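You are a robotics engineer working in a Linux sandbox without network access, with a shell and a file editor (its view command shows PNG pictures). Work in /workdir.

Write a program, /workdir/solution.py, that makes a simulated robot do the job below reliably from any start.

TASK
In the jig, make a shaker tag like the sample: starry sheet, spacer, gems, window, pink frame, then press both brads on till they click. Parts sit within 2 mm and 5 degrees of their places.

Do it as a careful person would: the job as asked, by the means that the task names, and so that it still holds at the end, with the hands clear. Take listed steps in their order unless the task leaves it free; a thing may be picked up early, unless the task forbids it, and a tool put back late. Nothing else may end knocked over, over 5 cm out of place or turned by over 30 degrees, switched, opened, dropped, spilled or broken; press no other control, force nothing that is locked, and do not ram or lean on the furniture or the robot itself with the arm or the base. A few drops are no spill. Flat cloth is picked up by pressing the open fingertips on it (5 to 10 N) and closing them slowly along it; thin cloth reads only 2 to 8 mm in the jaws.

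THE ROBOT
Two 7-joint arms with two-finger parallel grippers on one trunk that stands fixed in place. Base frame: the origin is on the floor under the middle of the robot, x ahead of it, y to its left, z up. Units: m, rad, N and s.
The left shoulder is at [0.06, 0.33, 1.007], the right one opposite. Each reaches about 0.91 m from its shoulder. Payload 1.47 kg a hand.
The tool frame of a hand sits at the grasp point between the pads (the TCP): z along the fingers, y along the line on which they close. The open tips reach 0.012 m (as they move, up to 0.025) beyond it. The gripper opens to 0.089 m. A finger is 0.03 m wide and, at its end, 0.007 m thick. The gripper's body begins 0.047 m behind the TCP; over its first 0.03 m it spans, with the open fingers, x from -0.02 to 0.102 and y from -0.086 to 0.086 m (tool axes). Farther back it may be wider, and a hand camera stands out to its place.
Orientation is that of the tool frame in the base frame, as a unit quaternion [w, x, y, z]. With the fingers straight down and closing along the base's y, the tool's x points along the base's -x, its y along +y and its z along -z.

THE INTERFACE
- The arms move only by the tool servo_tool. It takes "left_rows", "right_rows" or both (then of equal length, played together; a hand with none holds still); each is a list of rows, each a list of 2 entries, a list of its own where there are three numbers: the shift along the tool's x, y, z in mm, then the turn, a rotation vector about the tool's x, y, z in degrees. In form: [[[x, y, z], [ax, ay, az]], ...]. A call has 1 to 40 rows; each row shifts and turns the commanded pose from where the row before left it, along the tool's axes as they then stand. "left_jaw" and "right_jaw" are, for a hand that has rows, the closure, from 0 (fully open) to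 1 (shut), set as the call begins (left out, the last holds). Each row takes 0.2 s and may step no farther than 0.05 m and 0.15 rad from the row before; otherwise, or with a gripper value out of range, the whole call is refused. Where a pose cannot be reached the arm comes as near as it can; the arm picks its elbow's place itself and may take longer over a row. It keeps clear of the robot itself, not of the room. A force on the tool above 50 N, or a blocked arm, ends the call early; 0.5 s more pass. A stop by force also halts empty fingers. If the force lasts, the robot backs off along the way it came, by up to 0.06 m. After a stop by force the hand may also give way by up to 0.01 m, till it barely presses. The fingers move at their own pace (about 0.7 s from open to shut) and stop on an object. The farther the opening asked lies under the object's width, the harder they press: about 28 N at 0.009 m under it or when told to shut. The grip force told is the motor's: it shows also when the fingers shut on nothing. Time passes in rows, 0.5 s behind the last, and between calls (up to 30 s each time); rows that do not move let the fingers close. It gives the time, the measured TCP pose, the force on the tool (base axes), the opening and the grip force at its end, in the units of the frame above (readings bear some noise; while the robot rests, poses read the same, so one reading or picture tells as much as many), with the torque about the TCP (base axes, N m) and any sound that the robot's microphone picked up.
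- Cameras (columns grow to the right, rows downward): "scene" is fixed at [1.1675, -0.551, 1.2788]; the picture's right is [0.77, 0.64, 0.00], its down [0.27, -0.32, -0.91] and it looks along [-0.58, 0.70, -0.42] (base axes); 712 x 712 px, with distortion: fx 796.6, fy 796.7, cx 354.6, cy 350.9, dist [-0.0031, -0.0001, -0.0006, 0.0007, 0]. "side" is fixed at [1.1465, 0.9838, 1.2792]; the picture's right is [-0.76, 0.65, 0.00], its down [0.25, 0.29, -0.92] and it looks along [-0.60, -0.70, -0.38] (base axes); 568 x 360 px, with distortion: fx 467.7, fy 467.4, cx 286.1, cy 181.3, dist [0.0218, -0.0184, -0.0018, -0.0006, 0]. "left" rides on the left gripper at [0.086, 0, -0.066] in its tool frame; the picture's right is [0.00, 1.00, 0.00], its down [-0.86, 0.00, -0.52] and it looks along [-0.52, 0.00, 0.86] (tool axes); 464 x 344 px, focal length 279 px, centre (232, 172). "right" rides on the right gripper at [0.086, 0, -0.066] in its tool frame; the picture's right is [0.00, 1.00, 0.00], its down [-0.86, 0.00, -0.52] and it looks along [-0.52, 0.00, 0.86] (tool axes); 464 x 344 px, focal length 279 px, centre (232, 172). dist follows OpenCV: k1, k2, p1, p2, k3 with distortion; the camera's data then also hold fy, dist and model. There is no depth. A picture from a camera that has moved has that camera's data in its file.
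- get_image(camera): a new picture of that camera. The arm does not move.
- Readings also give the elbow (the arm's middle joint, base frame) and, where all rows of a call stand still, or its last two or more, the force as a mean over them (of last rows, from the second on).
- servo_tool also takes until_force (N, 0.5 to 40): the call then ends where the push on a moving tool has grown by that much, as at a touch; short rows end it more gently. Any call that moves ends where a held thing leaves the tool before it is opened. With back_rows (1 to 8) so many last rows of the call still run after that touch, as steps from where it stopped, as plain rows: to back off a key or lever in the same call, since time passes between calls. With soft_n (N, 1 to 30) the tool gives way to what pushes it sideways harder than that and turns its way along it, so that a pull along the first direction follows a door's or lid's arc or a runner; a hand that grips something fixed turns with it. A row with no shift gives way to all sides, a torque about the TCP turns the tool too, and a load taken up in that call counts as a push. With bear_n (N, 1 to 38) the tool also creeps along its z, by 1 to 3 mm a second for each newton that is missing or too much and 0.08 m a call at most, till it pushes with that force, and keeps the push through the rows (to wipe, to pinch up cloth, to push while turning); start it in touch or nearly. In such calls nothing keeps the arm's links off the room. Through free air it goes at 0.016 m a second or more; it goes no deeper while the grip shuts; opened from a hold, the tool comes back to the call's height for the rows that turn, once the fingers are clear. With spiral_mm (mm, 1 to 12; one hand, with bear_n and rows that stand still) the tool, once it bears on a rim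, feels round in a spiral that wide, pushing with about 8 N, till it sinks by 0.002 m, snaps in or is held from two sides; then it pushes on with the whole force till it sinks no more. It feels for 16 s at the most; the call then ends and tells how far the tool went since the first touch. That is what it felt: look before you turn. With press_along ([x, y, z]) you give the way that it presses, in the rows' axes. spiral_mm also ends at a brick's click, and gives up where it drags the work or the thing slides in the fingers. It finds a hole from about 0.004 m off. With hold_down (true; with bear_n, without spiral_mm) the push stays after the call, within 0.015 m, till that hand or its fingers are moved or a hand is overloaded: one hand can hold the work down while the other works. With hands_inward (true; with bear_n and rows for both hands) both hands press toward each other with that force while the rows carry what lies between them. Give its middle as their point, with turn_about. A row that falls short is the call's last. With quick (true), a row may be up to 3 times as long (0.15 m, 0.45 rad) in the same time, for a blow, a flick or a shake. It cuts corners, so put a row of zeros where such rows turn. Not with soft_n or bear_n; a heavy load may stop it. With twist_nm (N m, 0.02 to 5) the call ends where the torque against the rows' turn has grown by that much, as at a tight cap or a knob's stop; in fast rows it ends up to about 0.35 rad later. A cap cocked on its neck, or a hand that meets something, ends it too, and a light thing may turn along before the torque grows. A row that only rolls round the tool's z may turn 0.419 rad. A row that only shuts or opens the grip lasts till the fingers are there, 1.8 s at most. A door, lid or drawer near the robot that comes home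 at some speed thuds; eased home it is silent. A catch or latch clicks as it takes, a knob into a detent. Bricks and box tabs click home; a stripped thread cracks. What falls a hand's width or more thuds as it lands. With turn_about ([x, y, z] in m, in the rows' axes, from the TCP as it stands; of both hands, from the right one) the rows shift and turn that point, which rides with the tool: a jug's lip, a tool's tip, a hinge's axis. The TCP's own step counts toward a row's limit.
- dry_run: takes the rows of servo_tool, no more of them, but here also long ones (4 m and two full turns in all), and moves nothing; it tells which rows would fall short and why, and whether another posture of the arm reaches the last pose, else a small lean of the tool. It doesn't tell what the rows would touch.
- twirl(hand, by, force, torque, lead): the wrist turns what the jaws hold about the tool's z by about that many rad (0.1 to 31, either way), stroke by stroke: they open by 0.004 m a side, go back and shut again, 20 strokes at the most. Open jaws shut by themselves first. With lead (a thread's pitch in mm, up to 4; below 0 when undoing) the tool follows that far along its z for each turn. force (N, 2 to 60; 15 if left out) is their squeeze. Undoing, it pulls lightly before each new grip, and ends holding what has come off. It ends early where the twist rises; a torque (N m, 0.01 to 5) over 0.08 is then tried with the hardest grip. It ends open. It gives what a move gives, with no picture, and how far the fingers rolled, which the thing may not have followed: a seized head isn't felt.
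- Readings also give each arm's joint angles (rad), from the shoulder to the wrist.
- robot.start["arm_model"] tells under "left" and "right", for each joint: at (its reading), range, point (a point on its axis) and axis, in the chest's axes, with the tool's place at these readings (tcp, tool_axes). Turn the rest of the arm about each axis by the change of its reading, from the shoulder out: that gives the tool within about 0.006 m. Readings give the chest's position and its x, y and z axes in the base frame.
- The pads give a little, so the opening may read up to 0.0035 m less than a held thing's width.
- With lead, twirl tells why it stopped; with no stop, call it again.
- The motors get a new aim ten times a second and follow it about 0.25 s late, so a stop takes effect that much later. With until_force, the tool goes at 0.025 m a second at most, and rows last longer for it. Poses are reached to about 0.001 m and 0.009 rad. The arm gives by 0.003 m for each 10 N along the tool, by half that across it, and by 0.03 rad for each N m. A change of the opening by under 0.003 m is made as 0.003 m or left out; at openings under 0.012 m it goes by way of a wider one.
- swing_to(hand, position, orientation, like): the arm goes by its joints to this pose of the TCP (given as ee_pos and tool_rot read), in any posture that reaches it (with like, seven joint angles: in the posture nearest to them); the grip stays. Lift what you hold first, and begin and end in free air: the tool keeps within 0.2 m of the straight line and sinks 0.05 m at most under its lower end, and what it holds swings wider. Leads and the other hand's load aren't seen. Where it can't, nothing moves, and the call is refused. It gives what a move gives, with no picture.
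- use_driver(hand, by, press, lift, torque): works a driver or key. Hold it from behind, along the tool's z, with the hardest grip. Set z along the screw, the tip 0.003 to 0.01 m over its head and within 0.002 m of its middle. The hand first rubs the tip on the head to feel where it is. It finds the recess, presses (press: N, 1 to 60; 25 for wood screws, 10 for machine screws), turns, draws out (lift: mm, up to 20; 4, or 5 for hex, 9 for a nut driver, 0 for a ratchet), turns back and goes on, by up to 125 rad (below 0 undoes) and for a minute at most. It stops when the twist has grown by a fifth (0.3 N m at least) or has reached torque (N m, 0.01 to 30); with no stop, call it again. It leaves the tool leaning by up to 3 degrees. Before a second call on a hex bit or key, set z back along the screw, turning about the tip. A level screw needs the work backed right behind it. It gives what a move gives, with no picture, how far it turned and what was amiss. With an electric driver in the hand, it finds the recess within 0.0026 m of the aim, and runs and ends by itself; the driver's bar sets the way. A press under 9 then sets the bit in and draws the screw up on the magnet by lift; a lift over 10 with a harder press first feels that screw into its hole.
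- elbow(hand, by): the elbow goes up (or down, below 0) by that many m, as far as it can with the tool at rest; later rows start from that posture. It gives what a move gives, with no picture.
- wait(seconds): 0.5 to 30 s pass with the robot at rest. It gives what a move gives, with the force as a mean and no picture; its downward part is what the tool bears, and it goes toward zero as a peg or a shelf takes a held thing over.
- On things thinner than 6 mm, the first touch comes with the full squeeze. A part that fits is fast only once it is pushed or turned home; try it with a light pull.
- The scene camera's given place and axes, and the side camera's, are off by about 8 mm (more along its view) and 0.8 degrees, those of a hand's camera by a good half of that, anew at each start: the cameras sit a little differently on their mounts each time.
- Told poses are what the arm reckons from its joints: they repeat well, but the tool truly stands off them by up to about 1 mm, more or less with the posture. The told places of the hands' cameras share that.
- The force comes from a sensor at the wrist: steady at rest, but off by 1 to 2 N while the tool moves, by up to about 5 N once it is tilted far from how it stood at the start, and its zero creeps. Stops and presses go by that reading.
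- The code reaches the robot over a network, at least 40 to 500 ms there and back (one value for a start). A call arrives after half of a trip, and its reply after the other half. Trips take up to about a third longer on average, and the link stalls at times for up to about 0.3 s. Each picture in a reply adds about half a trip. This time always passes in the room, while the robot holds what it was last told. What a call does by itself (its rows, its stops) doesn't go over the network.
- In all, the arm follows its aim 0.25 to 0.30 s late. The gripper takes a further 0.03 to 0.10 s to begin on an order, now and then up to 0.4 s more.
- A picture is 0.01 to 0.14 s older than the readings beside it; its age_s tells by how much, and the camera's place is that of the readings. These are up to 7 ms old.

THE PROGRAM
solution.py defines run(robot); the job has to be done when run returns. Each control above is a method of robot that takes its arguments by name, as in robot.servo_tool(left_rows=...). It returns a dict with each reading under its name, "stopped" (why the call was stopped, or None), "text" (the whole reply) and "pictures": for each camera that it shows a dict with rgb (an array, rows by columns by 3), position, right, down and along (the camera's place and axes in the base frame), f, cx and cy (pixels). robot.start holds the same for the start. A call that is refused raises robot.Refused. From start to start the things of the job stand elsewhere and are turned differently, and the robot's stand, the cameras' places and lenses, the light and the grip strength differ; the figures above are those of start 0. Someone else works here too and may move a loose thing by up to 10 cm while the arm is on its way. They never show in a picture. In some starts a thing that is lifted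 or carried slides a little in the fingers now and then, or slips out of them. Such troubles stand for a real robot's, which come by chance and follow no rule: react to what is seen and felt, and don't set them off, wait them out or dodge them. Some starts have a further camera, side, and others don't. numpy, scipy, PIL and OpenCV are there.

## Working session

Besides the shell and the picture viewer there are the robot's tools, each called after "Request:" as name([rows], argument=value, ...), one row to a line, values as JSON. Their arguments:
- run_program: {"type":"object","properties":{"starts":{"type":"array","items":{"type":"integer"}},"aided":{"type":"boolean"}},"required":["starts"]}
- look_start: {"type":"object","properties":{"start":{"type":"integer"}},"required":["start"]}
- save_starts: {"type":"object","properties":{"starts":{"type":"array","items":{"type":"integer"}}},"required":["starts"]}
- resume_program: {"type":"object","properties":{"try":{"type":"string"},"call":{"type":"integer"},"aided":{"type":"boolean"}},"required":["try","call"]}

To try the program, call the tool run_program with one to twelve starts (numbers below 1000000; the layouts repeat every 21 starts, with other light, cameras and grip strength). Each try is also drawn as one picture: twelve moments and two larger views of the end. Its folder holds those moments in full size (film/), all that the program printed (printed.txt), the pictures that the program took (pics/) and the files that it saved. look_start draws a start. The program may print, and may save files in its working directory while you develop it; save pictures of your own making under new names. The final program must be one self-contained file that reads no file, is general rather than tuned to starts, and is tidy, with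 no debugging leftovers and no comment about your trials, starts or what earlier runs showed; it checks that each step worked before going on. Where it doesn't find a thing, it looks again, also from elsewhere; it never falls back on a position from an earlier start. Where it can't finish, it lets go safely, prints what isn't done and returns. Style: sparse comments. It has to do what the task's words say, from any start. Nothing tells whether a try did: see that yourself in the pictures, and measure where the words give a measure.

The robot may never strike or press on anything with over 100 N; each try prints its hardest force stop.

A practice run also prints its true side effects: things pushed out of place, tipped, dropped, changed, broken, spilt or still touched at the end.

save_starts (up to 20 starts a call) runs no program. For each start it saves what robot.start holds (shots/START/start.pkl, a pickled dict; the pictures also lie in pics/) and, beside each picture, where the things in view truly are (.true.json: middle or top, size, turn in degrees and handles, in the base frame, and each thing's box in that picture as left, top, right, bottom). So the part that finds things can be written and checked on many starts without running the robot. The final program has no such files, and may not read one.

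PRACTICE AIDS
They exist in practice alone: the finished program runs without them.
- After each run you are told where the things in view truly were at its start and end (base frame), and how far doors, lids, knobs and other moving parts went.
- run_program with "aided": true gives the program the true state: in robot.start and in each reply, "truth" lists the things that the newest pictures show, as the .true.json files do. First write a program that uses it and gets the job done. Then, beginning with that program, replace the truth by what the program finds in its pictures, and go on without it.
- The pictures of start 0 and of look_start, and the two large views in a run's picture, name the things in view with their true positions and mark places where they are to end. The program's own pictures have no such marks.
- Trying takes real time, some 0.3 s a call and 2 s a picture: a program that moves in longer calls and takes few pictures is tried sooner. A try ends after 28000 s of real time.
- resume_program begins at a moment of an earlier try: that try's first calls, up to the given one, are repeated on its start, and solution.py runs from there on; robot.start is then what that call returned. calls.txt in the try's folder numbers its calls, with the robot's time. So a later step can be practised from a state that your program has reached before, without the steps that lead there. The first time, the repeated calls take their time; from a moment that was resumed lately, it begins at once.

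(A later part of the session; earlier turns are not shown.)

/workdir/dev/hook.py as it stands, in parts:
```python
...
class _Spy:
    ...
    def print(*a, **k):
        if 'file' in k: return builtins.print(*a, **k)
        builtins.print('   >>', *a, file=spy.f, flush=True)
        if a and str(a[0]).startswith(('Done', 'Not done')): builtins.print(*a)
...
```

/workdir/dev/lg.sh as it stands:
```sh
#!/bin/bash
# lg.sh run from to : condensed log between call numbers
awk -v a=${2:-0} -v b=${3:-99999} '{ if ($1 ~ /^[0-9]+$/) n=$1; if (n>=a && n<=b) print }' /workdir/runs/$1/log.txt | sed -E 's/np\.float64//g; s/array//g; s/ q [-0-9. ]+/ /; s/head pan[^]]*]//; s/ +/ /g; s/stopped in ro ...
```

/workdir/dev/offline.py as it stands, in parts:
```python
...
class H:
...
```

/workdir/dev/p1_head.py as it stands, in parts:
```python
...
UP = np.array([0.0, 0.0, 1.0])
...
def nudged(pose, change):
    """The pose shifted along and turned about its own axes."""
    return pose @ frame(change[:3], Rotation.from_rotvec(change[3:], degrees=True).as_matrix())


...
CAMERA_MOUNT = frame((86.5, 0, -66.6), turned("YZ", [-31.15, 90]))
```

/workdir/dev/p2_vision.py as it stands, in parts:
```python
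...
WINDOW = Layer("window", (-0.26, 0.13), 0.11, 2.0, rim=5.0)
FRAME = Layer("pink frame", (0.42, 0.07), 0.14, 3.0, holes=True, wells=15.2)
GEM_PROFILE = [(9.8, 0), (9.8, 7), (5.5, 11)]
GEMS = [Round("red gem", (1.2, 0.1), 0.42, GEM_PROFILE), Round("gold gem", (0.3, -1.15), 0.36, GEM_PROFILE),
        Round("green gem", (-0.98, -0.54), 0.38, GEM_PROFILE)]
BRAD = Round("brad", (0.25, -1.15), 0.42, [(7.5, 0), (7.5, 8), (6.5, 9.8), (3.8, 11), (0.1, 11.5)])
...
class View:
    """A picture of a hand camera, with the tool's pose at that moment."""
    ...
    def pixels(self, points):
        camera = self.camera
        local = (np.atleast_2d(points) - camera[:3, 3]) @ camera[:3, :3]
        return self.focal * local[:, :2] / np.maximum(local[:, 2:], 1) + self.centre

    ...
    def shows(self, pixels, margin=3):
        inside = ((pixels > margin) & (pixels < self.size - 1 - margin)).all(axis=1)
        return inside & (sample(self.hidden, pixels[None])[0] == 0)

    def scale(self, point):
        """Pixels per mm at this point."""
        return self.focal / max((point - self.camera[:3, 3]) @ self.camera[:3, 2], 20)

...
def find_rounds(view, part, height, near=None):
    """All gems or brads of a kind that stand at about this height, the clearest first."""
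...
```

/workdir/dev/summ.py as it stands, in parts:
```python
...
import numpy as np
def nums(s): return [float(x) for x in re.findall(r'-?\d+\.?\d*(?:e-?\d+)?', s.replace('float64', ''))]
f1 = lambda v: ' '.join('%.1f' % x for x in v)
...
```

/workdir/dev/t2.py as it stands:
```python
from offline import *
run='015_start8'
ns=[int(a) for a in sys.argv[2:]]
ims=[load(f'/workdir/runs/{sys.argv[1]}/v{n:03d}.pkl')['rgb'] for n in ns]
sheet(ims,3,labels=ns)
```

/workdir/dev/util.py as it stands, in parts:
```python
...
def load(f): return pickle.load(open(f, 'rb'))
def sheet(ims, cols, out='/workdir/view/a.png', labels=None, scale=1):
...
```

```bash
cd /workdir/dev && cat p4_job.py
```

```text
# ---------------------------------------------------------------- grips

def tip_height(tool, opening):
    return carry(tool, [(x, 0, finger_length(opening)) for x in (-FINGER_HALF_WIDTH, FINGER_HALF_WIDTH)])[:, 2].min()


def fingertips(corner, lean, opening):
    """The tool pose that has the fingers' lowest edge at this point."""
    rotation = attitude(0, lean)
    return frame(corner - rotation @ (-FINGER_HALF_WIDTH, 0, finger_length(opening)), rotation)


def grasp(part, lean, along=0.0):
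    """The tool's pose in the part's frame."""
    rise = np.tan(np.radians(lean))
    behind = min(FINGER_HALF_WIDTH, 2.5 / max(rise, 0.01))
    low = -min(part.thickness + 3.5, 8) if isinstance(part, Layer) else 3.5 - behind * rise
    return fingertips(np.array([along - behind, 0, low]), lean, part.width)


def finger_clearance(tool, opening, obstacles):
    """The room between the open fingers' lower ends and points on the bench."""
    local = (obstacles - tool[:3, 3]) @ tool[:3, :3]
    beyond = [abs(local[:, 0]) - FINGER_HALF_WIDTH, abs(abs(local[:, 1]) - opening / 2 - 4.5) - 4.5,
              local[:, 2] - finger_length(opening)]
    return np.linalg.norm(np.maximum(beyond, 0), axis=0).min()


def distance(a, b):
    return np.linalg.norm(a[:2, 3] - b[:2, 3])


def desc(p): return np.r_[p[:3, 3], Rotation.from_matrix(p[:3, :3]).as_euler('xyz', degrees=True)]  # dbg
Plan = collections.namedtuple("Plan", "hand pose grasp seat")


# ---------------------------------------------------------------- the job

BENCH = 760.0
TRAY, PEDESTAL, POST, CLEAR = -7.0, 2.0, 25.0, 35.0  # heights over the tag back's face
LOOKOUTS = [(x, y) for x in (680, 560) for y in (270, -140, 70, -300, 430)]
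FEELERS = np.vstack([np.zeros((2, 2)), 1.1 * circle(6), 2.2 * circle(12)])


class Job:
    def __init__(self, robot):
        self.hands = [Hand(robot, side) for side in ("left", "right")]
        self.active = None
        self.level = BENCH + 10
        self.top, self.height = BACK, 0.0
        self.surveys = []
        self.places = {}
        self.vacated = []
        self.obstacles = {}
        self.settled = []
        self.picked_at = None

    # Getting about

    def park(self, hand):
        hand.swing(frame((520, 520 * hand.outward, self.level + 210), attitude(20 * hand.outward, 15)))

    def above(self, tool, opening, height=CLEAR):
        """The pose, raised if the fingertips would be under that height."""
        return shifted(tool, max(self.level + height - tip_height(tool, opening), 0) * UP)

    def lift(self, hand, height=CLEAR):
        return hand.move(self.above(hand.at, hand.opening, height), step=10)

    def stand_down(self):
        if self.active:
            self.lift(self.active, CLEAR + 60)
            self.park(self.active)
        self.active = None

    def go(self, hand, goal, opening=None):
        goal = self.above(goal, opening or hand.opening)
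        if hand is not self.active:
            self.stand_down()
            self.active = hand
            hand.swing(self.above(goal, hand.opening, CLEAR + 70))
        elif tip_height(hand.at, hand.opening) < self.level + CLEAR - 3:
            self.lift(hand)
        if not hand.move(goal, opening):
            print("RESWING", desc(goal))  # dbg
            self.lift(hand, CLEAR + 70)
            hand.swing(self.above(goal, hand.opening, CLEAR + 70))
            hand.move(goal)

    def nearest_hand(self, point):
        return min(self.hands, key=lambda hand: np.linalg.norm(hand.shoulder - point))

    def look_at(self, point, distance, turn=0, leans=(31, 40, 50, 60, 70), hand=None):
        hand = hand or self.nearest_hand(point)
        goals = [hand.viewpoint(point, distance, hand.bearing(point) / 2 + turn, lean) for lean in leans]
        self.go(hand, next((goal for goal in goals if hand.reaches(goal)), goals[-1]), FULL_OPEN)
        return hand.look()

    # Finding things

    def spot(self, view, part, near=None):
        """Poses of the loose parts of a kind in a picture."""
        if isinstance(part, Layer):
            pose, support = find_layer(view, part, self.level + (0 if part is BACK else PEDESTAL + part.thickness))
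            print("spot", part.name, round(support, 2), desc(pose) if pose is not None else None)  # dbg
            return [pose] if support > 0.5 and -16 < pose[2, 3] - self.level < 45 else []
        found = find_rounds(view, part, self.level + TRAY if near is None else near[2, 3], near)
        print("spot", part.name, [(desc(p)[:3], round(float(s), 2)) for p, s in found])  # dbg
        return [pose for pose, _ in found
                if all(np.linalg.norm(view.pixels(point) - view.pixels(pose[:3, 3] + 6 * UP)) > 12 * view.scale(point)
                       for point in self.settled)]

    def last_seen(self, part):
        poses = [self.places[part]] if part in self.places else []
        for pose in (pose for view in self.surveys for pose in self.spot(view, part)):
            gone = [] if isinstance(part, Layer) else self.vacated
            if all(distance(pose, other) > 12 for other in poses + gone):
                poses.append(pose)
        return poses

    def sightings(self, part):
        """Yields where a part may be: from earlier pictures, then from new ones near by and all over the bench."""
        for pose in self.last_seen(part):
            yield pose
            for turn, reach in ((0, 240), (30, 300)):
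                yield from self.spot(self.look_at(pose[:3, 3], reach, turn), part)
        for reach in (330, 220):
            for x, y in LOOKOUTS:
                self.surveys.append(self.look_at(np.array([x, y, self.level]), reach))
                yield from self.spot(self.surveys[-1], part)

    def calibrate(self, hand, back):
        """Looks at the tag back from several sides, to place it and the camera exactly."""
        yaw, sightings = (heading(back) + hand.bearing(back[:3, 3])) / 2, []
        for turn, least, aside in ((0, 31, 45), (20, 15, 0), (0, 40, 0), (-20, 15, 0), (0, 31, -45)):
            point = carry(back, (0, aside, 0))
            goals = [hand.viewpoint(point, 175, yaw + turn, lean) for lean in range(least, 70, 4)]
            for goal in [goal for goal in goals if hand.reaches(self.above(goal, FULL_OPEN))][:1]:
                self.go(hand, goal, FULL_OPEN)
                view = hand.look()
                sightings += [(view, pose) for pose in self.spot(view, BACK) if distance(pose, back) < 40]
        if len(sightings) >= 3:
            pose, support = calibrate(hand, sightings)
            print("cal", hand.side, difference(CAMERA_MOUNT, hand.mount), desc(pose), support)  # dbg
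            hand.back, self.level = pose, pose[2, 3]
        return hand.back is not None

    def find_jig(self):
        for x, y in LOOKOUTS[1::-1]:
            self.surveys.append(self.look_at(np.array([x, y, self.level]), 330))
        for back in self.sightings(BACK):
            near = self.nearest_hand(back[:3, 3])
            if self.calibrate(near, back):
                break
        else:
            raise Stuck("the tag back was not found")
        for hand in self.hands:
            if hand is not near:
                self.calibrate(hand, near.back)
        self.obstacles[BACK] = carry(near.back, [(*point, z) for point in polygon_edge(inset(-8))[0] for z in (0, 10)])
        return near.back

    def read_sample(self, back):
        """The gems in the sample's order, from the pointed end on."""
        evidence, model = np.zeros((3, 3)), None
        for aside, turn in itertools.product((0, -150, 150), (0, 25, -25)):
            point = carry(back, (220, aside, 60)) if model is None else model[:3, 3]
            view = self.look_at(point, 240 - aside / 10, turn, (60 + aside / 15, 70))
            pose = find_sample(view, self.level + 30)
            if pose is not None:
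                model = pose
                evidence += gem_evidence(view, pose)
                orders = sorted((evidence[range(3), order].sum(), order) for order in itertools.permutations(range(3)))
                print("sample", desc(pose), evidence.ravel())  # dbg
                if orders[-1][0] - orders[-2][0] > 0.25:
                    self.settled += list(carry(model, [(x, 0, 0) for x in range(-64, 65, 8)]))
                    return [GEMS[index] for index in orders[-1][1]]
        raise Stuck("the sample could not be read")

    def note_obstacles(self, view, pose):
        """Remembers the gems and brads that stand near a part."""
        for kind in GEMS + [BRAD]:
            poses = [p for p, _ in find_rounds(view, kind, self.level + TRAY) if distance(p, pose) > 12]
            self.obstacles[kind] = np.vstack([np.empty((0, 3))] + [carry(p, kind.points[::4]) for p in poses])

    # Picking up

    def plan(self, part, pose, seat):
        """Chooses the hand and its attitude: upright if it reaches, with room for the fingers."""
        flat, plans = isinstance(part, Layer), []
        obstacles = np.vstack([points for kind, points in self.obstacles.items() if kind is not part or not flat])
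        for hand in (hand for hand in self.hands if hand.back is not None):
            bearing, turn = hand.bearing(pose[:3, 3]), 0
            if flat:
                ways = [(pose, along, 0.4 * abs(along)) for along in (0, -25, 25, -45)]
            else:
                ways = [(frame(pose[:3, 3], turned("z", bearing + off)), 0, 0.1 * abs(off))
                        for off in range(-90, 91, 10)]
                turn = hand.bearing(carry(hand.back, seat)) - heading(hand.back)
            place = frame(seat, turned("z", turn if part is BRAD else np.clip(turn, -20, 20)))
            for source, along, cost in ways:
                for lean in range(10 if flat else 0, 52, 3):
                    grip = grasp(part, lean, along)
                    slack = min(hand.slack(shifted(end @ grip, up * UP))
                                for end in (source, hand.back @ place) for up in (0, 45))
                    if slack > 8:
                        cramp = max(3 - finger_clearance(source @ grip, part.gape, obstacles), 0)
                        far = np.linalg.norm(pose[:3, 3] - hand.shoulder) / 100
                        plans.append((cost + lean + 15 * cramp + 2 * max(20 - slack, 0) + far,
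                                      Plan(hand, source, grip, place)))
                    if slack > 20:
                        break
        return min(plans, key=lambda entry: entry[0], default=(0, None))[1]

    def inspect(self, plan, part):
        """Measures the part from just above, ending with the fingers over it."""
        hand, pose, seen = plan.hand, plan.pose, []
        hover = self.above(pose @ plan.grasp, part.gape, max(CLEAR, pose[2, 3] - self.level + 22))
        if isinstance(part, Layer):
            self.go(hand, hover, part.gape)
            view = hand.look()
            self.note_obstacles(view, pose)
            return next(iter(self.spot(view, part)), None)
        for behind in (55, 0):
            self.go(hand, shifted(hover, np.r_[(pose - plan.pose)[:2, 3], 0] - behind * plan.pose[:3, 0]), part.gape)
            view = hand.look()
            found = self.spot(view, part, frame(pose[:3, 3]))
            if not found:
                return None
            pose = min(found, key=lambda sighted: distance(sighted, pose))
            seen.append((view, pose))
            if behind:
                self.note_obstacles(view, pose)
        point, miss = triangulate(seen)
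        print("triangulated", point, round(miss, 2))  # dbg
        return frame(point) if miss < 2 and -15 < point[2] - self.level < 35 else None

    def locate(self, part, seat):
        """Finds the part and brings a hand over it; gives the plan for taking it."""
        for pose in self.sightings(part):
            for _ in range(4):
                plan = self.plan(part, pose, seat)
                pose = plan and self.inspect(plan, part)
                if pose is None:
                    break
                self.places[part] = pose
                better = self.plan(part, pose, seat)
                if better and better.hand is plan.hand:
                    change = difference(plan.pose @ plan.grasp, better.pose @ better.grasp)
                    if np.linalg.norm(change[:3]) < 12 and np.linalg.norm(change[3:]) < 7:
                        return better
        raise Stuck(f"the {part.name} was not found within reach")

    def pick(self, part, plan):
        """Grips and lifts the part; gives its pose in the tool's frame, or None."""
        hand, pose, goal = plan.hand, plan.pose, plan.pose @ plan.grasp
        flat = isinstance(part, Layer)
        lowest = tip_height(goal, part.width) - 0.5 if flat else pose[2, 3] - 4.5
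        hand.move(shifted(goal, (hand.at[2, 3] - goal[2, 3]) * UP))
        free = hand.move(shifted(goal, 20 * UP), step=4, until_force=4) and hand.move(
            shifted(goal, (lowest - tip_height(goal, hand.opening)) * UP), step=1.2, until_force=3)
        floor = tip_height(hand.at, hand.opening)
        print("floor", not free, round(floor - pose[2, 3], 2), round(floor, 1))  # dbg
        if not free:
            if floor - pose[2, 3] > (-1 if flat else 2.7):
                self.obstacles[len(self.obstacles)] = carry(
                    hand.at, [(0, side * (part.gape / 2 + 4), finger_length(part.gape)) for side in (-1, 1)])
                print("BLOCKED")  # dbg
                return None
            if not flat:
                pose, goal = (shifted(each, (floor - pose[2, 3]) * UP) for each in (pose, goal))
            goal = shifted(goal, max(floor + 0.2 - tip_height(goal, part.width), 0) * UP)
        hand.move(goal)
        hand.grip(part.pinch)
        self.picked_at = hand.at
        hold = np.linalg.inv(hand.at) @ pose
        hold[1, 3] = 0
        if hand.holds(part):
            self.lift(hand, CLEAR + 5)
        return hold if hand.holds(part) else None

    # Putting in place

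    def review(self, hand, part, hold):
        """Measures anew how the part sits in the fingers."""
        view = hand.look()
        if not hand.holds(part):
            raise Slipped
        if isinstance(part, Layer):
            pose, support = max((fit(view, part, view.tool @ hold, (5, 2, 3, 3, 8, 3), reach) for reach in (2, 6)),
                                key=lambda result: result[1])
        else:
            pose, support = pinpoint(view, part, view.tool @ hold, 5)
        print("hold change", difference(view.tool @ hold, pose), round(support, 2))  # dbg
        measured = np.linalg.inv(view.tool) @ pose
        return (measured if support > 0.28 and abs(measured[1, 3]) < 2 else hold), view

    def bring(self, hand, part, hold, pose, **options):
        """Moves the held part to the pose."""
        hand.move(pose @ np.linalg.inv(hold), **options)
        if not hand.holds(part):
            raise Slipped

    def register(self, hand, part, hold, seat):
        """Pauses beside the jig to measure the tag and the held part in one picture."""
        tool = self.above(hand.back @ seat @ np.linalg.inv(hold), part.width, CLEAR + 5)
        ahead, side = (hand.back @ seat)[:3, :2].T
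        side = side * np.sign(side @ (hand.at - tool)[:3, 3]) * (48 + part.width / 2)
        stops = [shifted(tool, np.r_[(hand.back - tool)[:2, 3], 0] + side - behind * ahead)
                 for behind in range(15, 100, 10)]
        self.bring(hand, part, hold, next(filter(hand.reaches, stops), stops[-1]) @ hold)
        hold, view = self.review(hand, part, hold)
        view.hide(carry(view.tool @ hold, part.points))
        expected = shifted(hand.back, self.height * UP)
        pose, support = fit(view, self.top, expected, (2, 2, 0.15, 0.03, 0.03, 1), 3)
        print("register", difference(expected, pose), round(support, 2))  # dbg
        if support > 0.25:
            hand.back = frame(np.r_[pose[:2, 3], hand.back[2, 3]], turned("z", heading(pose)))
        return hold

    def align(self, hand, part, hold, pose):
        for _ in range(4):
            self.bring(hand, part, hold, pose, step=8)
            hold, _ = self.review(hand, part, hold)
            error = difference(pose, hand.at @ hold)
            print("align", error)  # dbg
            if np.linalg.norm(error[:2]) + abs(error[5]) * isinstance(part, Layer) < 0.7 and abs(error[2]) < 1.2:
                break
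        return hold

    def thread(self, hand, part, hold, target):
        """Lowers a layer or brad over the posts, feeling around if it lands on their tips."""
        foot = part.thickness if isinstance(part, Layer) else 0
        tips = shifted(target, (hand.back[2, 3] + POST + foot - target[2, 3]) * UP)
        clicks = hand.clicks
        for offset in FEELERS:
            aside = np.r_[offset, 0]
            hold = self.align(hand, part, hold, shifted(tips, aside + 3.5 * UP))
            self.bring(hand, part, hold, shifted(tips, aside - 8 * UP), step=0.6, until_force=2.5)
            depth = tips[2, 3] - (hand.at @ hold)[2, 3]
            print("depth", offset, round(depth, 1))  # dbg
            if depth > 2.6 or hand.clicks > clicks:
                break
            if part is BRAD and depth < -1.3:
                hold = np.linalg.inv(hand.at) @ shifted(hand.at @ hold, depth * UP)
            hand.rise(5, step=3)
        else:
            raise Stuck(f"the {part.name} would not go over the posts")
        for force in (4, 6):
            if isinstance(part, Layer) and tip_height(hand.at, part.width) > target[2, 3] - foot + 2.5:
                hand.rise(target[2, 3] - 1 - (hand.at @ hold)[2, 3], step=1, until_force=force)
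        print("down", difference(target, hand.at @ hold))  # dbg

    def sink(self, hand, part, hold, target):
        """Lowers a gem into its well until the fingertips touch the spacer."""
        rim = target[2, 3] + SPACER.thickness
        for _ in range(4):
            hover = shifted(target, (rim + 2.5 - tip_height(target @ np.linalg.inv(hold), part.width)) * UP)
            hold = self.align(hand, part, hold, hover)
            self.bring(hand, part, hold, shifted(hover, -5 * UP), step=0.7, until_force=2.5)
            print("down", difference(target, hand.at @ hold))  # dbg
            if distance(target, hand.at @ hold) < 0.7:
                break

    def deliver(self, part, plan, hold):
        hand = plan.hand
        hold, _ = self.review(hand, part, hold)
        hold = self.register(hand, part, hold, plan.seat)
        target = hand.back @ plan.seat
        self.bring(hand, part, hold, self.above(target @ np.linalg.inv(hold), part.width, CLEAR + 5) @ hold)
        hold, _ = self.review(hand, part, hold)
        (self.sink if part in GEMS else self.thread)(hand, part, hold, target)
        hand.grip(part.width + 7)
        self.lift(hand, CLEAR + 10)

    def seated(self, hand, part, seat):
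        """Looks whether the part lies in its place."""
        target = hand.back @ frame(seat)
        for turn in (0 if part in GEMS else None, 20, -20):
            view = hand.look() if turn is None else self.look_at(target[:3, 3], 150, turn, hand=hand)
            if isinstance(part, Layer):
                pose, support = fit(view, part, target, (5, 5, 5, 3, 3, 3), 3)
                seen = support > 0.45
            else:
                pose, support = pinpoint(view, part, shifted(target, (part is BRAD) * UP), 5)
                seen = support > 0.22 and looks_like(view, part, pose)
            error = difference(target, pose)
            print("RESULT", part.name, error, round(support, 2), seen)  # dbg
            if seen and np.linalg.norm(error[:2]) < (4.5 if part in GEMS else 2.5) \
                    and abs(error[2]) < 2.5 and slope(pose) < 2.5:
                return True
        return False

    def install(self, part, seat):
        for _ in range(6):
            plan = self.locate(part, seat)
            hand = plan.hand
            print("PUT", part.name, hand.side, desc(plan.pose), "lean", round(180 - slope(plan.grasp)))  # dbg
            hold = self.pick(part, plan)
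            if hold is None:
                print("PICK FAILED")  # dbg
                hand.grip(part.gape)
                continue
            self.vacated.append(plan.pose)
            try:
                self.deliver(part, plan, hold)
            except Slipped:
                print("SLIPPED")  # dbg
                self.places[part] = frame(np.r_[hand.at[:2, 3], plan.pose[2, 3]], turned("z", heading(hand.at)))
                hand.grip(part.gape)
                self.lift(hand, CLEAR + 10)
                if distance(hand.at @ hold, hand.back @ plan.seat) > 20:
                    continue
            self.places[part] = hand.back @ plan.seat
            if self.seated(hand, part, seat):
                del self.places[part]
                if isinstance(part, Layer):
                    self.top, self.height = part, seat[2]
                else:
                    self.settled.append(carry(hand.back, seat) + 6 * UP)
                return
        raise Stuck(f"the {part.name} could not be put in its place")

    def press(self, seat):
        """Pushes on a brad's head with the shut fingertips until it clicks."""
        options = []
        for hand in (hand for hand in self.hands if hand.back is not None):
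            head = carry(hand.back, np.add(seat, (0, 0, BRAD.thickness + 1.5)))
            for lean in (0, *range(8, 50, 2)):
                tips = fingertips(np.array([-0.5 if lean else -FINGER_HALF_WIDTH, 0, 0]), lean, 0)
                tool = frame(head, turned("z", hand.bearing(head))) @ tips
                if all(hand.reaches(shifted(tool, up * UP)) for up in (-35, 25)):
                    options.append((lean + np.linalg.norm(head - hand.shoulder) / 100, hand, tool))
        _, hand, tool = min(options, key=lambda option: option[0])
        print("PRESS", hand.side, round(180 - slope(tool)))  # dbg
        for _ in range(3):
            clicks = hand.clicks
            self.go(hand, shifted(tool, 20 * UP), 0)
            hand.move(shifted(tool, 5 * UP), step=5)
            hand.look()
            hand.move(shifted(tool, -5 * UP), step=1, until_force=3)
            print("touch", hand.at[2, 3] - tool[2, 3])  # dbg
            for force in (15, 25, 32, 38):
                if hand.clicks == clicks:
                    hand.bear(force)
                    print("bear", force, hand.at[:3, 3] - tool[:3, 3])  # dbg
            hand.bear(2)
            hand.rise(25, step=8)
            if hand.clicks > clicks:
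                return
        raise Stuck("a brad did not click")

    def do(self):
        for hand in self.hands:
            self.park(hand)
        gems = self.read_sample(self.find_jig())
        for part in (STARRY, SPACER, WINDOW, FRAME):
            for pose in self.last_seen(part)[:1]:
                self.obstacles[part] = carry(pose, part.points)
        for part in (STARRY, SPACER, WINDOW, FRAME):
            self.install(part, (0, 0, self.height + part.thickness))
            if part is SPACER:
                for gem, x in zip(gems, (WELL_X, 0, -WELL_X)):
                    self.install(gem, (x, 0, STARRY.thickness))
        for x in (HOLE_X, -HOLE_X):
            clicks = sum(hand.clicks for hand in self.hands)
            self.install(BRAD, (x, 0, self.height))
            if sum(hand.clicks for hand in self.hands) == clicks:
                self.press((x, 0, self.height))

    def let_go(self):
        hand = self.active
        if hand and hand.squeeze > 5 and hand.opening > 5:
            self.go(hand, self.picked_at)
            hand.move(self.picked_at, step=1.5, until_force=3)
            hand.grip(hand.opening + 10)
        self.stand_down()


def run(robot):
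    job = Job(robot)
    try:
        job.do()
        print("Done: the tag is assembled and both brads clicked.")
    except (Stuck, robot.Refused) as trouble:
        print(f"Not done: {trouble}.")
    job.let_go()
```

```bash
cd /workdir/dev && cat offline.py util.py exp.py; ls ../runs | tail -30; ./lg.sh 018_start6 104 227
```

```text
import sys; sys.path.insert(0, '/workdir/dev')
from util import *
exec(''.join(open(f'/workdir/dev/{n}.py').read() for n in ('p1_head', 'p2_vision')))
np.set_printoptions(precision=2, suppress=True, linewidth=220)
class H:
    def __init__(s): s.mount, s.white = CAMERA_MOUNT, None
def desc(p): return np.r_[p[:3, 3], Rotation.from_matrix(p[:3, :3]).as_euler('xyz', degrees=True)]
def overlay(view, items, k=2):
    im = cv2.resize(view.rgb, None, fx=k, fy=k, interpolation=cv2.INTER_CUBIC).clip(0, 255).astype(np.uint8)
    for part, pose in items:
        P, _ = part.edges(view, pose)
        for u in view.pixels(carry(pose, P)): cv2.circle(im, tuple(np.round((u + 0.5) * k - 0.5).astype(int).tolist()), 1, (0, 255, 0), -1)
    return im
import cv2, numpy as np, pickle, glob, os
def load(f): return pickle.load(open(f, 'rb'))
def sheet(ims, cols, out='/workdir/view/a.png', labels=None, scale=1):
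    ims = [np.ascontiguousarray(i[:, :, ::-1] if i.ndim == 3 else cv2.cvtColor(i, cv2.COLOR_GRAY2BGR)).astype(np.uint8) for i in ims]
    if scale != 1: ims = [cv2.resize(i, None, fx=scale, fy=scale, interpolation=cv2.INTER_AREA if scale < 1 else cv2.INTER_CUBIC) for i in ims]
    h, w = max(i.shape[0] for i in ims), max(i.shape[1] for i in ims)
    ims = [cv2.copyMakeBorder(i, 0, h - i.shape[0], 0, w - i.shape[1], 0) for i in ims]
    for k, i in enumerate(ims):
        if labels: cv2.putText(i, str(labels[k]), (4, 16), 0, 0.55, (0, 255, 255), 2)
    while len(ims) % cols: ims.append(np.zeros_like(ims[0]))
    cv2.imwrite(out, np.vstack([np.hstack(ims[r:r + cols]) for r in range(0, len(ims), cols)]))
def views(run): return sorted(glob.glob(f'/workdir/runs/{run}/v*.pkl'))
def run(robot):
    np.set_printoptions(precision=2, suppress=True, linewidth=200)
    h = Hand(robot, 'right'); h.look()
    home = shifted(h.at, [0.6, 0.4, 0]) if h.opening < 30 else shifted(h.at, [0.4, 0.7, 0])
    for d in [(0, 0), (1, 0), (-1, 0), (0, 1), (0, -1), (1.7, 0), (-1.7, 0), (0, 1.7), (0, -1.7), (2.5, 0), (-2.5, 0), (0, 2.5), (0, -2.5)]:
        g = shifted(home, [*d, 0])
        h.move(g, step=3)
        e0 = h.at[:3, 3] - g[:3, 3]
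        h.read(robot.wait(seconds=1.5)); e1 = h.at[:3, 3] - g[:3, 3]
        free = h.move(shifted(g, -10 * UP), step=0.7, until_force=2.5)
        print(d, 'err', e0, e1, 'free' if free else 'STOP', h.at[:3, 3] - home[:3, 3], h.force)
        h.rise(home[2, 3] - h.at[2, 3] + 1, step=3)
009_start7
009_start8
010_start1
011_start1
012_start1
013_start1
014_start1
015_start0
015_start2
015_start5
015_start8
016_start0
016_start2
016_start5
017_start0
017_start1
017_start2
017_start3
017_start4
017_start5
018_start1
018_start10
018_start12
018_start13
018_start2
018_start3
018_start5
018_start6
018_start7
018_start9
104 servo l t193 637.3 -29.6 815.2 F [-0.1, 0.1, 0.0] o56.0 g23 {'until_force': 2.5}
 >> depth [0. 0.] 7.8
105 servo l t198 636.7 -30.0 799.8 F [0.5, 0.8, 1.6] o56.0 g22 {'until_force': 4}
106 servo l t199 636.6 -30.1 799.7 F [0.6, 0.6, 2.6] o56.0 g23 {'until_force': 6}
 >> down [-0.67 -0.49 -0.31 -0.06 0.16 0.02]
107 servo l t201 636.3 -30.3 798.3 F [0.0, 0.3, 0.3] o63.2 g0 {'jaw': 0.29}
108 servo l t203 636.2 -30.4 837.7 F [0.2, 0.2, 0.3] o63.2 g0 
110 IMG left
 >> RESULT spacer [-0.81 -0.45 0.1 -0.1 -0.08 0.02] 0.95 True
 >> spot red gem [(([561.42, 86.15, 763.33]), 0.58)]
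 >> spot red gem [(([560.5 , 84.63, 763.33]), 0.27)]
111 servo l t207 636.1 -30.3 886.9 F [-0.1, 0.4, 0.0] o63.2 g0 
112 swing l t210 522.4 519.3 981.2 F [0.6, 0.2, 0.0] o63.2 g0 
113 swing r t213 520.6 49.0 894.9 F [-0.1, 0.0, -0.5] o63.2 g0 
114 servo r t216 518.8 51.9 829.2 F [-0.2, 0.2, -0.8] o30.4 g0 {'jaw': 0.66}
116 IMG right
 >> spot red gem []
117 servo r t221 518.3 51.7 889.8 F [0.1, 0.1, -0.4] o30.4 g0 
118 swing r t224 520.5 -519.8 980.3 F [0.3, 0.4, 0.0] o30.4 g0 
119 swing l t227 520.9 95.2 899.7 F [-0.1, 0.3, 1.3] o63.2 g0 
120 servo l t229 519.7 93.4 895.6 F [0.3, 0.0, 1.2] o88.8 g0 {'jaw': 0.0}
122 IMG left
 >> spot red gem [(([583.49, 105.73, 763.33]), 0.43)]
123 servo l t233 519.7 93.5 895.6 F [0.2, 0.1, 1.3] o88.8 g0 
124 swing l t235 521.3 519.8 980.3 F [0.8, 0.0, 0.4] o88.8 g0 
125 swing r t239 530.2 95.0 899.2 F [0.1, -0.1, -0.2] o30.4 g0 
126 servo r t241 529.1 96.5 829.4 F [-0.2, -0.1, -0.4] o30.4 g0 {'jaw': 0.66}
128 IMG right
 >> spot red gem [(([584.66, 105.07, 763.33]), 0.34), (([584.41, 105. , 763.33]), 0.34)]
129 servo r t245 585.2 104.3 829.3 F [-0.3, 0.3, -0.3] o30.4 g0 {'jaw': 0.66}
131 IMG right
 >> spot red gem []
132 servo r t250 584.5 104.3 889.5 F [-0.2, 0.0, -0.7] o30.4 g0 
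133 swing r t253 519.5 -521.2 979.8 F [-0.2, 0.2, -0.2] o30.4 g0 
134 swing l t257 521.5 71.3 955.4 F [1.2, 0.5, 0.4] o88.8 g0 
135 servo l t258 521.6 71.6 955.4 F [0.6, 0.3, 0.4] o88.8 g0 {'jaw': 0.0}
137 IMG left
 >> spot red gem [(([583.33, 104.99, 763.33]), 0.41)]
138 servo l t262 521.6 71.6 955.4 F [0.5, 0.4, 0.5] o88.8 g0 
139 swing l t265 520.6 520.1 981.2 F [0.2, 0.3, -0.3] o88.8 g0 
140 swing r t268 533.4 83.8 900.0 F [-0.1, 0.1, -0.6] o30.4 g0 
141 servo r t271 531.9 87.4 828.9 F [-0.2, 0.1, -0.2] o30.4 g0 {'jaw': 0.66}
143 IMG right
 >> spot red gem [(([584.39, 105.49, 763.33]), 0.35), (([584.29, 105.52, 763.33]), 0.34)]
144 servo r t275 584.2 104.8 829.0 F [-0.4, -0.1, -0.5] o30.4 g0 {'jaw': 0.66}
146 IMG right
 >> spot red gem [(([584.78, 105.92, 763.33]), 0.51), (([584.8 , 105.41, 763.33]), 0.5)]
 >> triangulated [584.16 105.31 762.35] 0.19
147 servo r t279 530.8 94.6 829.3 F [-0.3, 0.1, -0.2] o30.4 g0 {'jaw': 0.66}
149 IMG right
 >> spot red gem [(([584.54, 105.38, 762.35]), 0.34), (([584.61, 105.58, 762.35]), 0.34)]
150 servo r t283 585.4 104.4 828.7 F [-0.1, -0.2, -0.5] o30.4 g0 {'jaw': 0.66}
152 IMG right
 >> spot red gem []
153 servo r t287 585.1 104.7 890.0 F [0.0, -0.1, -0.6] o30.4 g0 
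154 swing r t290 519.9 -520.8 980.8 F [0.4, 0.2, -0.6] o30.4 g0 
155 swing l t292 637.3 269.5 992.3 F [0.2, -0.3, 1.2] o88.8 g0 
156 servo l t293 637.1 271.8 992.8 F [0.2, 0.2, 0.9] o88.8 g0 {'jaw': 0.0}
158 IMG left
 >> spot red gem []
159 servo l t297 637.1 271.7 992.8 F [0.2, 0.2, 0.9] o88.8 g0 
160 swing l t299 520.5 520.5 980.0 F [0.4, 0.0, -0.2] o88.8 g0 
161 swing r t300 646.0 -143.9 1009.3 F [-0.2, 1.9, -0.2] o30.4 g0 
162 servo r t302 646.3 -144.0 1008.4 F [-0.3, 0.9, -0.2] o88.8 g0 {'jaw': 0.0}
164 IMG right
 >> spot red gem [(([584.34, 105.85, 763.33]), 0.58)]
165 servo r t308 530.7 95.3 830.4 F [-0.1, -0.1, -0.6] o30.7 g0 {'jaw': 0.66}
167 IMG right
 >> spot red gem [(([584.52, 105.71, 763.33]), 0.36), (([584.55, 105.81, 763.33]), 0.35)]
168 servo r t312 584.8 105.2 829.8 F [-0.2, 0.1, -0.7] o30.7 g0 {'jaw': 0.66}
170 IMG right
 >> spot red gem []
171 servo r t316 584.5 105.6 889.4 F [-0.2, -0.1, -0.8] o30.7 g0 
172 swing r t320 521.2 -519.9 980.9 F [0.1, 0.3, -0.1] o30.7 g0 
173 swing l t322 638.0 76.1 992.4 F [0.0, 0.4, 1.4] o88.8 g0 
174 servo l t323 638.2 77.9 992.4 F [0.0, 0.1, 1.1] o88.8 g0 {'jaw': 0.0}
176 IMG left
 >> spot red gem [(([584.26, 105.09, 763.33]), 0.69)]
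177 servo l t327 638.2 77.7 992.5 F [-0.1, 0.0, 1.2] o88.8 g0 
178 swing l t330 521.9 518.6 980.0 F [0.3, 0.3, -0.1] o88.8 g0 
179 swing r t333 533.6 84.4 899.0 F [-0.3, -0.3, -0.5] o30.7 g0 
180 servo r t336 532.0 87.7 829.6 F [-0.2, 0.0, -0.5] o30.7 g0 {'jaw': 0.66}
182 IMG right
 >> spot red gem [(([584.66, 105.33, 763.33]), 0.35), (([584.65, 105.33, 763.33]), 0.35)]
183 servo r t340 585.2 104.1 829.5 F [-0.5, 0.6, -0.7] o30.7 g0 {'jaw': 0.66}
185 IMG right
 >> spot red gem [(([584.92, 105.65, 763.33]), 0.51), (([584.99, 105.86, 763.33]), 0.51)]
 >> triangulated [584.48 105.37 762.57] 0.15
186 servo r t344 531.4 94.6 829.5 F [0.1, -0.1, -0.5] o30.7 g0 {'jaw': 0.66}
188 IMG right
 >> spot red gem [(([584.75, 105.67, 762.57]), 0.34), (([584.72, 105.7 , 762.57]), 0.34)]
189 servo r t348 584.5 105.1 829.2 F [-0.3, 0.0, -0.6] o30.7 g0 {'jaw': 0.66}
191 IMG right
 >> spot red gem []
192 servo r t354 646.3 -300.2 1008.6 F [-0.2, 1.3, -1.0] o88.8 g0 {'jaw': 0.0}
194 IMG right
 >> spot red gem []
195 servo r t357 646.6 -300.5 1008.8 F [-0.2, 1.1, -0.8] o88.8 g0 
196 swing r t360 520.1 -520.4 980.3 F [-0.4, 0.3, -0.4] o88.8 g0 
197 swing l t362 638.9 423.6 991.1 F [0.0, 0.3, 0.1] o88.8 g0 
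198 servo l t364 636.7 426.8 994.5 F [0.3, 0.1, 0.4] o88.8 g0 {'jaw': 0.0}
200 IMG left
 >> spot red gem []
201 servo l t369 516.8 271.5 992.1 F [0.0, 0.4, 0.8] o88.8 g0 {'jaw': 0.0}
203 IMG left
 >> spot red gem [(([584.01, 105.09, 763.33]), 0.65)]
204 servo l t372 517.0 271.0 992.3 F [0.4, 0.0, 0.6] o88.8 g0 
205 swing l t374 520.5 520.7 980.2 F [0.2, 0.0, 0.2] o88.8 g0 
206 swing r t378 533.5 85.4 887.1 F [-0.3, -0.5, -0.7] o88.8 g0 
207 servo r t379 532.0 85.6 829.4 F [0.0, 0.0, -1.0] o30.7 g0 {'jaw': 0.66}
209 IMG right
 >> spot red gem [(([584.66, 105.3 , 763.33]), 0.33), (([584.42, 105.32, 763.33]), 0.32)]
210 servo r t384 584.6 106.4 828.9 F [-0.3, -0.2, -0.7] o30.7 g0 {'jaw': 0.66}
212 IMG right
 >> spot red gem [(([584.77, 105.78, 763.33]), 0.53), (([584.62, 105.75, 763.33]), 0.53)]
 >> triangulated [584.23 105.42 762.6 ] 0.23
213 servo r t388 530.9 94.7 829.5 F [-0.3, 0.0, -0.7] o30.7 g0 {'jaw': 0.66}
215 IMG right
 >> spot red gem [(([584.42, 105.71, 762.6 ]), 0.34), (([584.46, 105.67, 762.6 ]), 0.33)]
216 servo r t392 584.4 105.2 829.2 F [-0.2, 0.3, -0.3] o30.7 g0 {'jaw': 0.66}
218 IMG right
 >> spot red gem []
219 servo r t398 527.9 -146.2 1009.1 F [-0.4, 1.3, -0.6] o88.8 g0 {'jaw': 0.0}
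221 IMG right
 >> spot red gem [(([584.93, 105.12, 763.33]), 0.57)]
222 servo r t404 532.7 85.6 829.8 F [-0.3, -0.2, -1.0] o30.7 g0 {'jaw': 0.66}
224 IMG right
 >> spot red gem [(([584.47, 105.2 , 763.33]), 0.35), (([584.51, 105.14, 763.33]), 0.35)]
225 servo r t408 584.4 104.2 829.7 F [0.0, 0.3, -0.7] o30.7 g0 {'jaw': 0.66}
227 IMG right
 >> spot red gem [(([584.85, 105.26, 763.33]), 0.51), (([584.95, 105.21, 763.33]), 0.5)]
 >> triangulated [584.37 105.08 762.53] 0.01
 >> PUT red gem right [584.37 105.08 762.53 0. 0. 19.69] lean 0
```

```bash
cd /workdir/dev && python t2.py 018_start6 128 131 146 152 170 227
```

```text
(no output)
```

View /workdir/view/a.png

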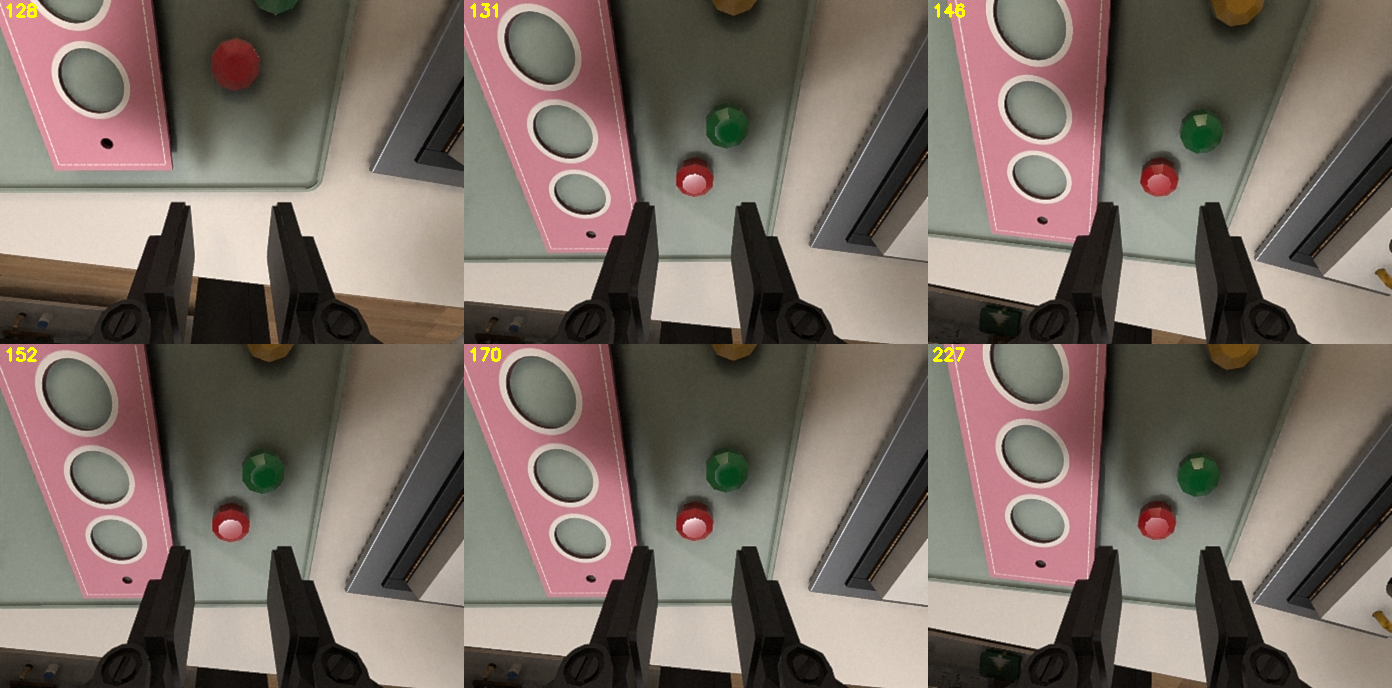

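```bash
cd /workdir/dev && cat t9.py t11.py t12.py; python - <<'E'
from offline import *
p=load('/workdir/runs/018_start6/v131.pkl')
print({k:v for k,v in p.items() if k not in('rgb','truth')})
for t in p['truth']: print(t)
E
```

```text
from offline import *
from layouts import LAY
import time
M=load('/tmp/mount.pkl')
ims=[];lab=[];t0=time.time(); mi=[];ml=[]
for run in ['015_start0','015_start2','015_start5','015_start8']:
    L=LAY[int(run[9:])%21]; hit=0; errs=[]
    put={}
    for l in open(f'/workdir/runs/{run}/log.txt'):
        if l[0].isdigit(): n=int(l.split()[0])
        for part in GEMS+[BRAD]:
            if 'PUT '+part.name in l: put.setdefault(part,n)
    for f in views(run):
        p=load(f); h=H(); h.mount,h.white,_=M[run,p['side']]
        v=View(h,p); n=int(f[-7:-4])
        for part in GEMS+[BRAD]:
            if n>put.get(part,999): continue
            T=[np.array(c)*1000 for c in (L['brads'] if part is BRAD else [L[part.name]['centre']])]
            F=find_rounds(v,part,763)
            for t in T:
                u=v.pixels(t)[0]
                if v.shows(u[None],20)[0] and not any(np.linalg.norm(q[:2,3]-t[:2])<8 for q,_ in F):
                    c=cv2.getRectSubPix(v.rgb,(60,60),tuple(u.tolist()))
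                    if c[22:38,22:38].std(axis=2).mean()>6: mi.append(c); ml.append('M%s%d %s'%(run[-1],n,part.name[:2]))
            for pose,s in F:
                e=min((pose[:2,3]-t[:2] for t in T),key=np.linalg.norm)
                if np.linalg.norm(e)<8: hit+=1; errs.append(np.r_[e,s])
                else:
                    u=v.pixels(pose[:3,3]+6*UP)[0]
                    ims.append(cv2.getRectSubPix(v.rgb,(60,60),tuple(u.tolist()))); lab.append('%s%d %s%d'%(run[-1],n,part.name[:2],100*s))
    errs=np.array(errs); print(run,hit,errs.mean(0),errs.std(0),np.percentile(errs[:,2:],10,axis=0))
print(len(ims),len(mi),time.time()-t0)
sheet([(255*(i/255).clip(0,1)**0.7) for i in ims[:45]+mi[:75]],15,labels=lab[:45]+ml[:75],scale=1.7)
from offline import *
src=open('p4_job.py').read(); exec(src[:src.index('def finger_clearance')])
M=load('/tmp/mount.pkl')
ims=[];lab=[]
for run in ['015_start0','015_start2','015_start5','015_start8']:
    part=None
    for l in open(f'/workdir/runs/{run}/log.txt'):
        if l[0].isdigit(): n=int(l.split()[0])
        if '>> PUT' in l:
            part=next((q for q in GEMS+[BRAD] if 'PUT '+q.name in l),None); lean=int(l.split()[-1]); res=[]
            print(); print(run,part and part.name,lean,end=': ')
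        if 'hold change' in l and part:
            p=load(f'/workdir/runs/{run}/v{n:03d}.pkl'); h=H(); h.mount,h.white,_=M[run,p['side']]; v=View(h,p)
            g=v.tool@np.linalg.inv(grasp(part,lean))
            pose,s=pinpoint(v,part,g,4); res.append(1)
            if len(res)<8: print('(%.1f %.1f s%.2f)'%(*difference(g,pose)[:2],s),end='')
            if (part is BRAD and len(res)<5) or (len(res)==2):
                im=cv2.resize(255*(v.rgb/255).clip(0,1)**0.6,None,fx=3,fy=3,interpolation=cv2.INTER_CUBIC).clip(0,255).astype(np.uint8)
                o,_=part.outline(v,pose)
                for u in o: cv2.circle(im,tuple(np.round((u+.5)*3-.5).astype(int).tolist()),1,(0,255,0),-1)
                c=((o.mean(0)+.5)*3).astype(int); ims.append(im[c[1]-90:c[1]+90,c[0]-90:c[0]+90]); lab.append('%s:%d'%(run[-1],n))
sheet(ims,8,labels=lab)
from offline import *
import re
src=open('p4_job.py').read(); exec(src[:src.index('def finger_clearance')])
for run in ['010_start1','015_start0','015_start2','015_start5','015_start8']:
    prev=''
    for l in open(f'/workdir/runs/{run}/log.txt'):
        if '>> PUT' in l or '>> PRESS' in l: lean=l.split()[-1]; name=l[10:18]
        if '>> floor' in l or '>> touch' in l:
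            w=prev.split(); z=float(w[6]); o=float(re.search(r' o([\d.]+)',prev).group(1))
            try: print(run,w[2],name,lean,'tip %.1f'%tip_height(frame((0,0,z),attitude(0,float(lean))),o),l.strip()[3:20],re.search(r'F \[[^]]*\]',prev).group(0))
            except Exception as e: pass
        if l[0].isdigit() and 'servo' in l: prev=l
{'position': array([0.67, 0.12, 0.9 ]), 'right': array([ 0.17, -0.99, -0.  ]), 'down': array([-0.84, -0.14,  0.52]), 'along': array([-0.51, -0.09, -0.85]), 'f': 279.3, 'cx': 232.0, 'cy': 172.0, 'age_s': 0.088, 'side': 'right', 'opening': 0.0304}
{'name': 'starry sheet', 'centre': [0.64, -0.03, 0.771], 'size': [0.056, 0.15, 0.002], 'yaw': -90.0, 'tilt': 0, 'foot_top_z': [0.77, 0.772]}
{'name': 'thick spacer', 'centre': [0.64, -0.03, 0.778], 'size': [0.056, 0.15, 0.012], 'yaw': -90.0, 'tilt': 0, 'foot_top_z': [0.772, 0.784]}
{'name': 'clear window', 'centre': [0.596, -0.177, 0.773], 'size': [0.056, 0.15, 0.002], 'yaw': -77.0, 'tilt': 0, 'foot_top_z': [0.772, 0.774]}
{'name': 'front frame', 'centre': [0.603, 0.167, 0.773], 'size': [0.056, 0.15, 0.003], 'yaw': -80.0, 'tilt': 0, 'foot_top_z': [0.772, 0.775]}
{'name': 'red gem', 'centre': [0.586, 0.105, 0.768], 'size': [0.02, 0.02, 0.011], 'yaw': -82.0, 'tilt': 0, 'foot_top_z': [0.763, 0.774]}
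{'name': 'gold gem', 'centre': [0.67, 0.106, 0.768], 'size': [0.02, 0.02, 0.011], 'yaw': -80.0, 'tilt': 0, 'foot_top_z': [0.763, 0.774]}
{'name': 'green gem', 'centre': [0.616, 0.096, 0.768], 'size': [0.02, 0.02, 0.011], 'yaw': -80.0, 'tilt': 0, 'foot_top_z': [0.763, 0.774]}
{'name': 'brass brad', 'centre': [0.604, -0.343, 0.769], 'size': [0.015, 0.015, 0.012], 'yaw': -77.0, 'tilt': 0, 'foot_top_z': [0.763, 0.774]}
{'name': 'brass brad', 'centre': [0.663, -0.329, 0.769], 'size': [0.015, 0.015, 0.012], 'yaw': -77.0, 'tilt': 0, 'foot_top_z': [0.763, 0.774]}
{'name': 'gem tray', 'centre': [0.6, 0.182, 0.765], 'size': [0.24, 0.19, 0.013], 'yaw': -80.0, 'tilt': 0, 'foot_top_z': [0.759, 0.772]}
{'name': 'tag back', 'centre': [0.651, -0.03, 0.78], 'size': [0.056, 0.172, 0.031], 'yaw': -90.0, 'tilt': 0, 'foot_top_z': [0.765, 0.795]}
{'name': 'tag jig', 'centre': [0.645, -0.03, 0.764], 'size': [0.11, 0.2, 0.01], 'yaw': -90.0, 'tilt': 0, 'foot_top_z': [0.759, 0.768]}
{'name': 'cover of the winter card', 'centre': [0.898, 0.23, 0.763], 'handles': [[0.836, 0.23, 0.763]], 'moves': 'turns', 'axis': [-0.01, 1.0, 0.0], 'pivot': [0.961, 0.23, 0.762], 'now': -0.0, 'shut_open': [0.0, 170.0]}
{'name': 'winter card', 'centre': [0.898, 0.23, 0.762], 'size': [0.178, 0.127, 0.0], 'yaw': -90.0, 'tilt': 0, 'foot_top_z': [0.762, 0.762]}
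{'name': 'gift tag', 'centre': [0.926, 0.073, 0.769], 'size': [0.082, 0.107, 0.01], 'yaw': -124.0, 'tilt': 1, 'foot_top_z': [0.762, 0.775]}
{'name': 'sample tag', 'centre': [0.875, -0.063, 0.825], 'size': [0.084, 0.15, 0.132], 'yaw': -83.0, 'tilt': 0, 'foot_top_z': [0.759, 0.891]}
```

```bash
cd /workdir/dev && cat > reg.py <<'E'
from offline import *
import re, sys
def nums(s): return [float(x) for x in re.findall(r'-?\d+\.?\d*(?:e-?\d+)?', s.replace('float64', ''))]
def run_views(d):
    hs = {'left': H(), 'right': H()}
    for l in open(d + '/log.txt'):
        if '>> cal ' in l: hs[l.split()[2]].mount = nudged(CAMERA_MOUNT, np.array(nums(l)[:6]))
    for f in sorted(glob.glob(d + '/v*.pkl')):
        p = load(f)
        if p['side'] in hs: yield int(f.split('/v')[-1][:-4]), p, View(hs[p['side']], p)
NAMES = {'brad': 'brass brad', 'spacer': 'thick spacer', 'window': 'clear window', 'pink frame': 'front frame'}
def truth(p, part): return [t for t in p['truth'] or [] if t['name'] == NAMES.get(part.name, part.name)]
E
cat > r1.py <<'E'
from reg import *
from multiprocessing import Pool
def one(d):
    ms=[];fs=[];hit=0
    for n,p,v in run_views(d):
        for part in GEMS+[BRAD]:
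            T=[np.r_[1000*np.array(t['centre'][:2]),1000*t['foot_top_z'][0]] for t in truth(p,part)]
            F=find_rounds(v,part,763)
            for t in T:
                u=v.pixels(t+6*UP)[0]
                if t[2]<765 and v.shows(u[None],25)[0]:
                    if any(np.linalg.norm(q[:2,3]-t[:2])<8 for q,_ in F): hit+=1
                    else:
                        c=cv2.getRectSubPix(v.rgb,(60,60),tuple(u.tolist()))
                        if np.median(c[:,:,1])>35 or c[22:38,22:38].std(axis=2).mean()>6: ms.append((c,'%s:%d %s'%(d.split('start')[-1],n,part.name[:2])))
            for pose,s in F:
                u=v.pixels(pose[:3,3]+6*UP)[0]
                S=[t for t in p['truth'] if t['name']=='sample tag']
                if any(np.linalg.norm(v.pixels(t+6*UP)[0]-u)<10*v.scale(t) for t in T): continue
                fs.append((cv2.getRectSubPix(v.rgb,(60,60),tuple(u.tolist())),'%s:%d %s%d'%(d.split('start')[-1],n,part.name[:2],100*s)))
    return hit,ms,fs
if __name__=='__main__':
    R=Pool(8).map(one,sorted(sum((glob.glob(f'/workdir/runs/{a}*') for a in sys.argv[1:]),[])))
    ms=sum((r[1] for r in R),[]);fs=sum((r[2] for r in R),[])
    print(sum(r[0] for r in R),len(ms),len(fs))
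    for L,o in((ms,'a'),(fs,'b')):
        L=L[::max(1,-(-len(L)//120))]
        if L: sheet([(255*(i/255).clip(0,1)**0.7) for i,_ in L],15,f'/workdir/view/{o}.png',labels=[l for _,l in L],scale=1.7)
E
nproc; time python r1.py 018
```

```text
2
514 47 233
real	0m11.349s
user	0m20.003s
sys	0m1.574s
```

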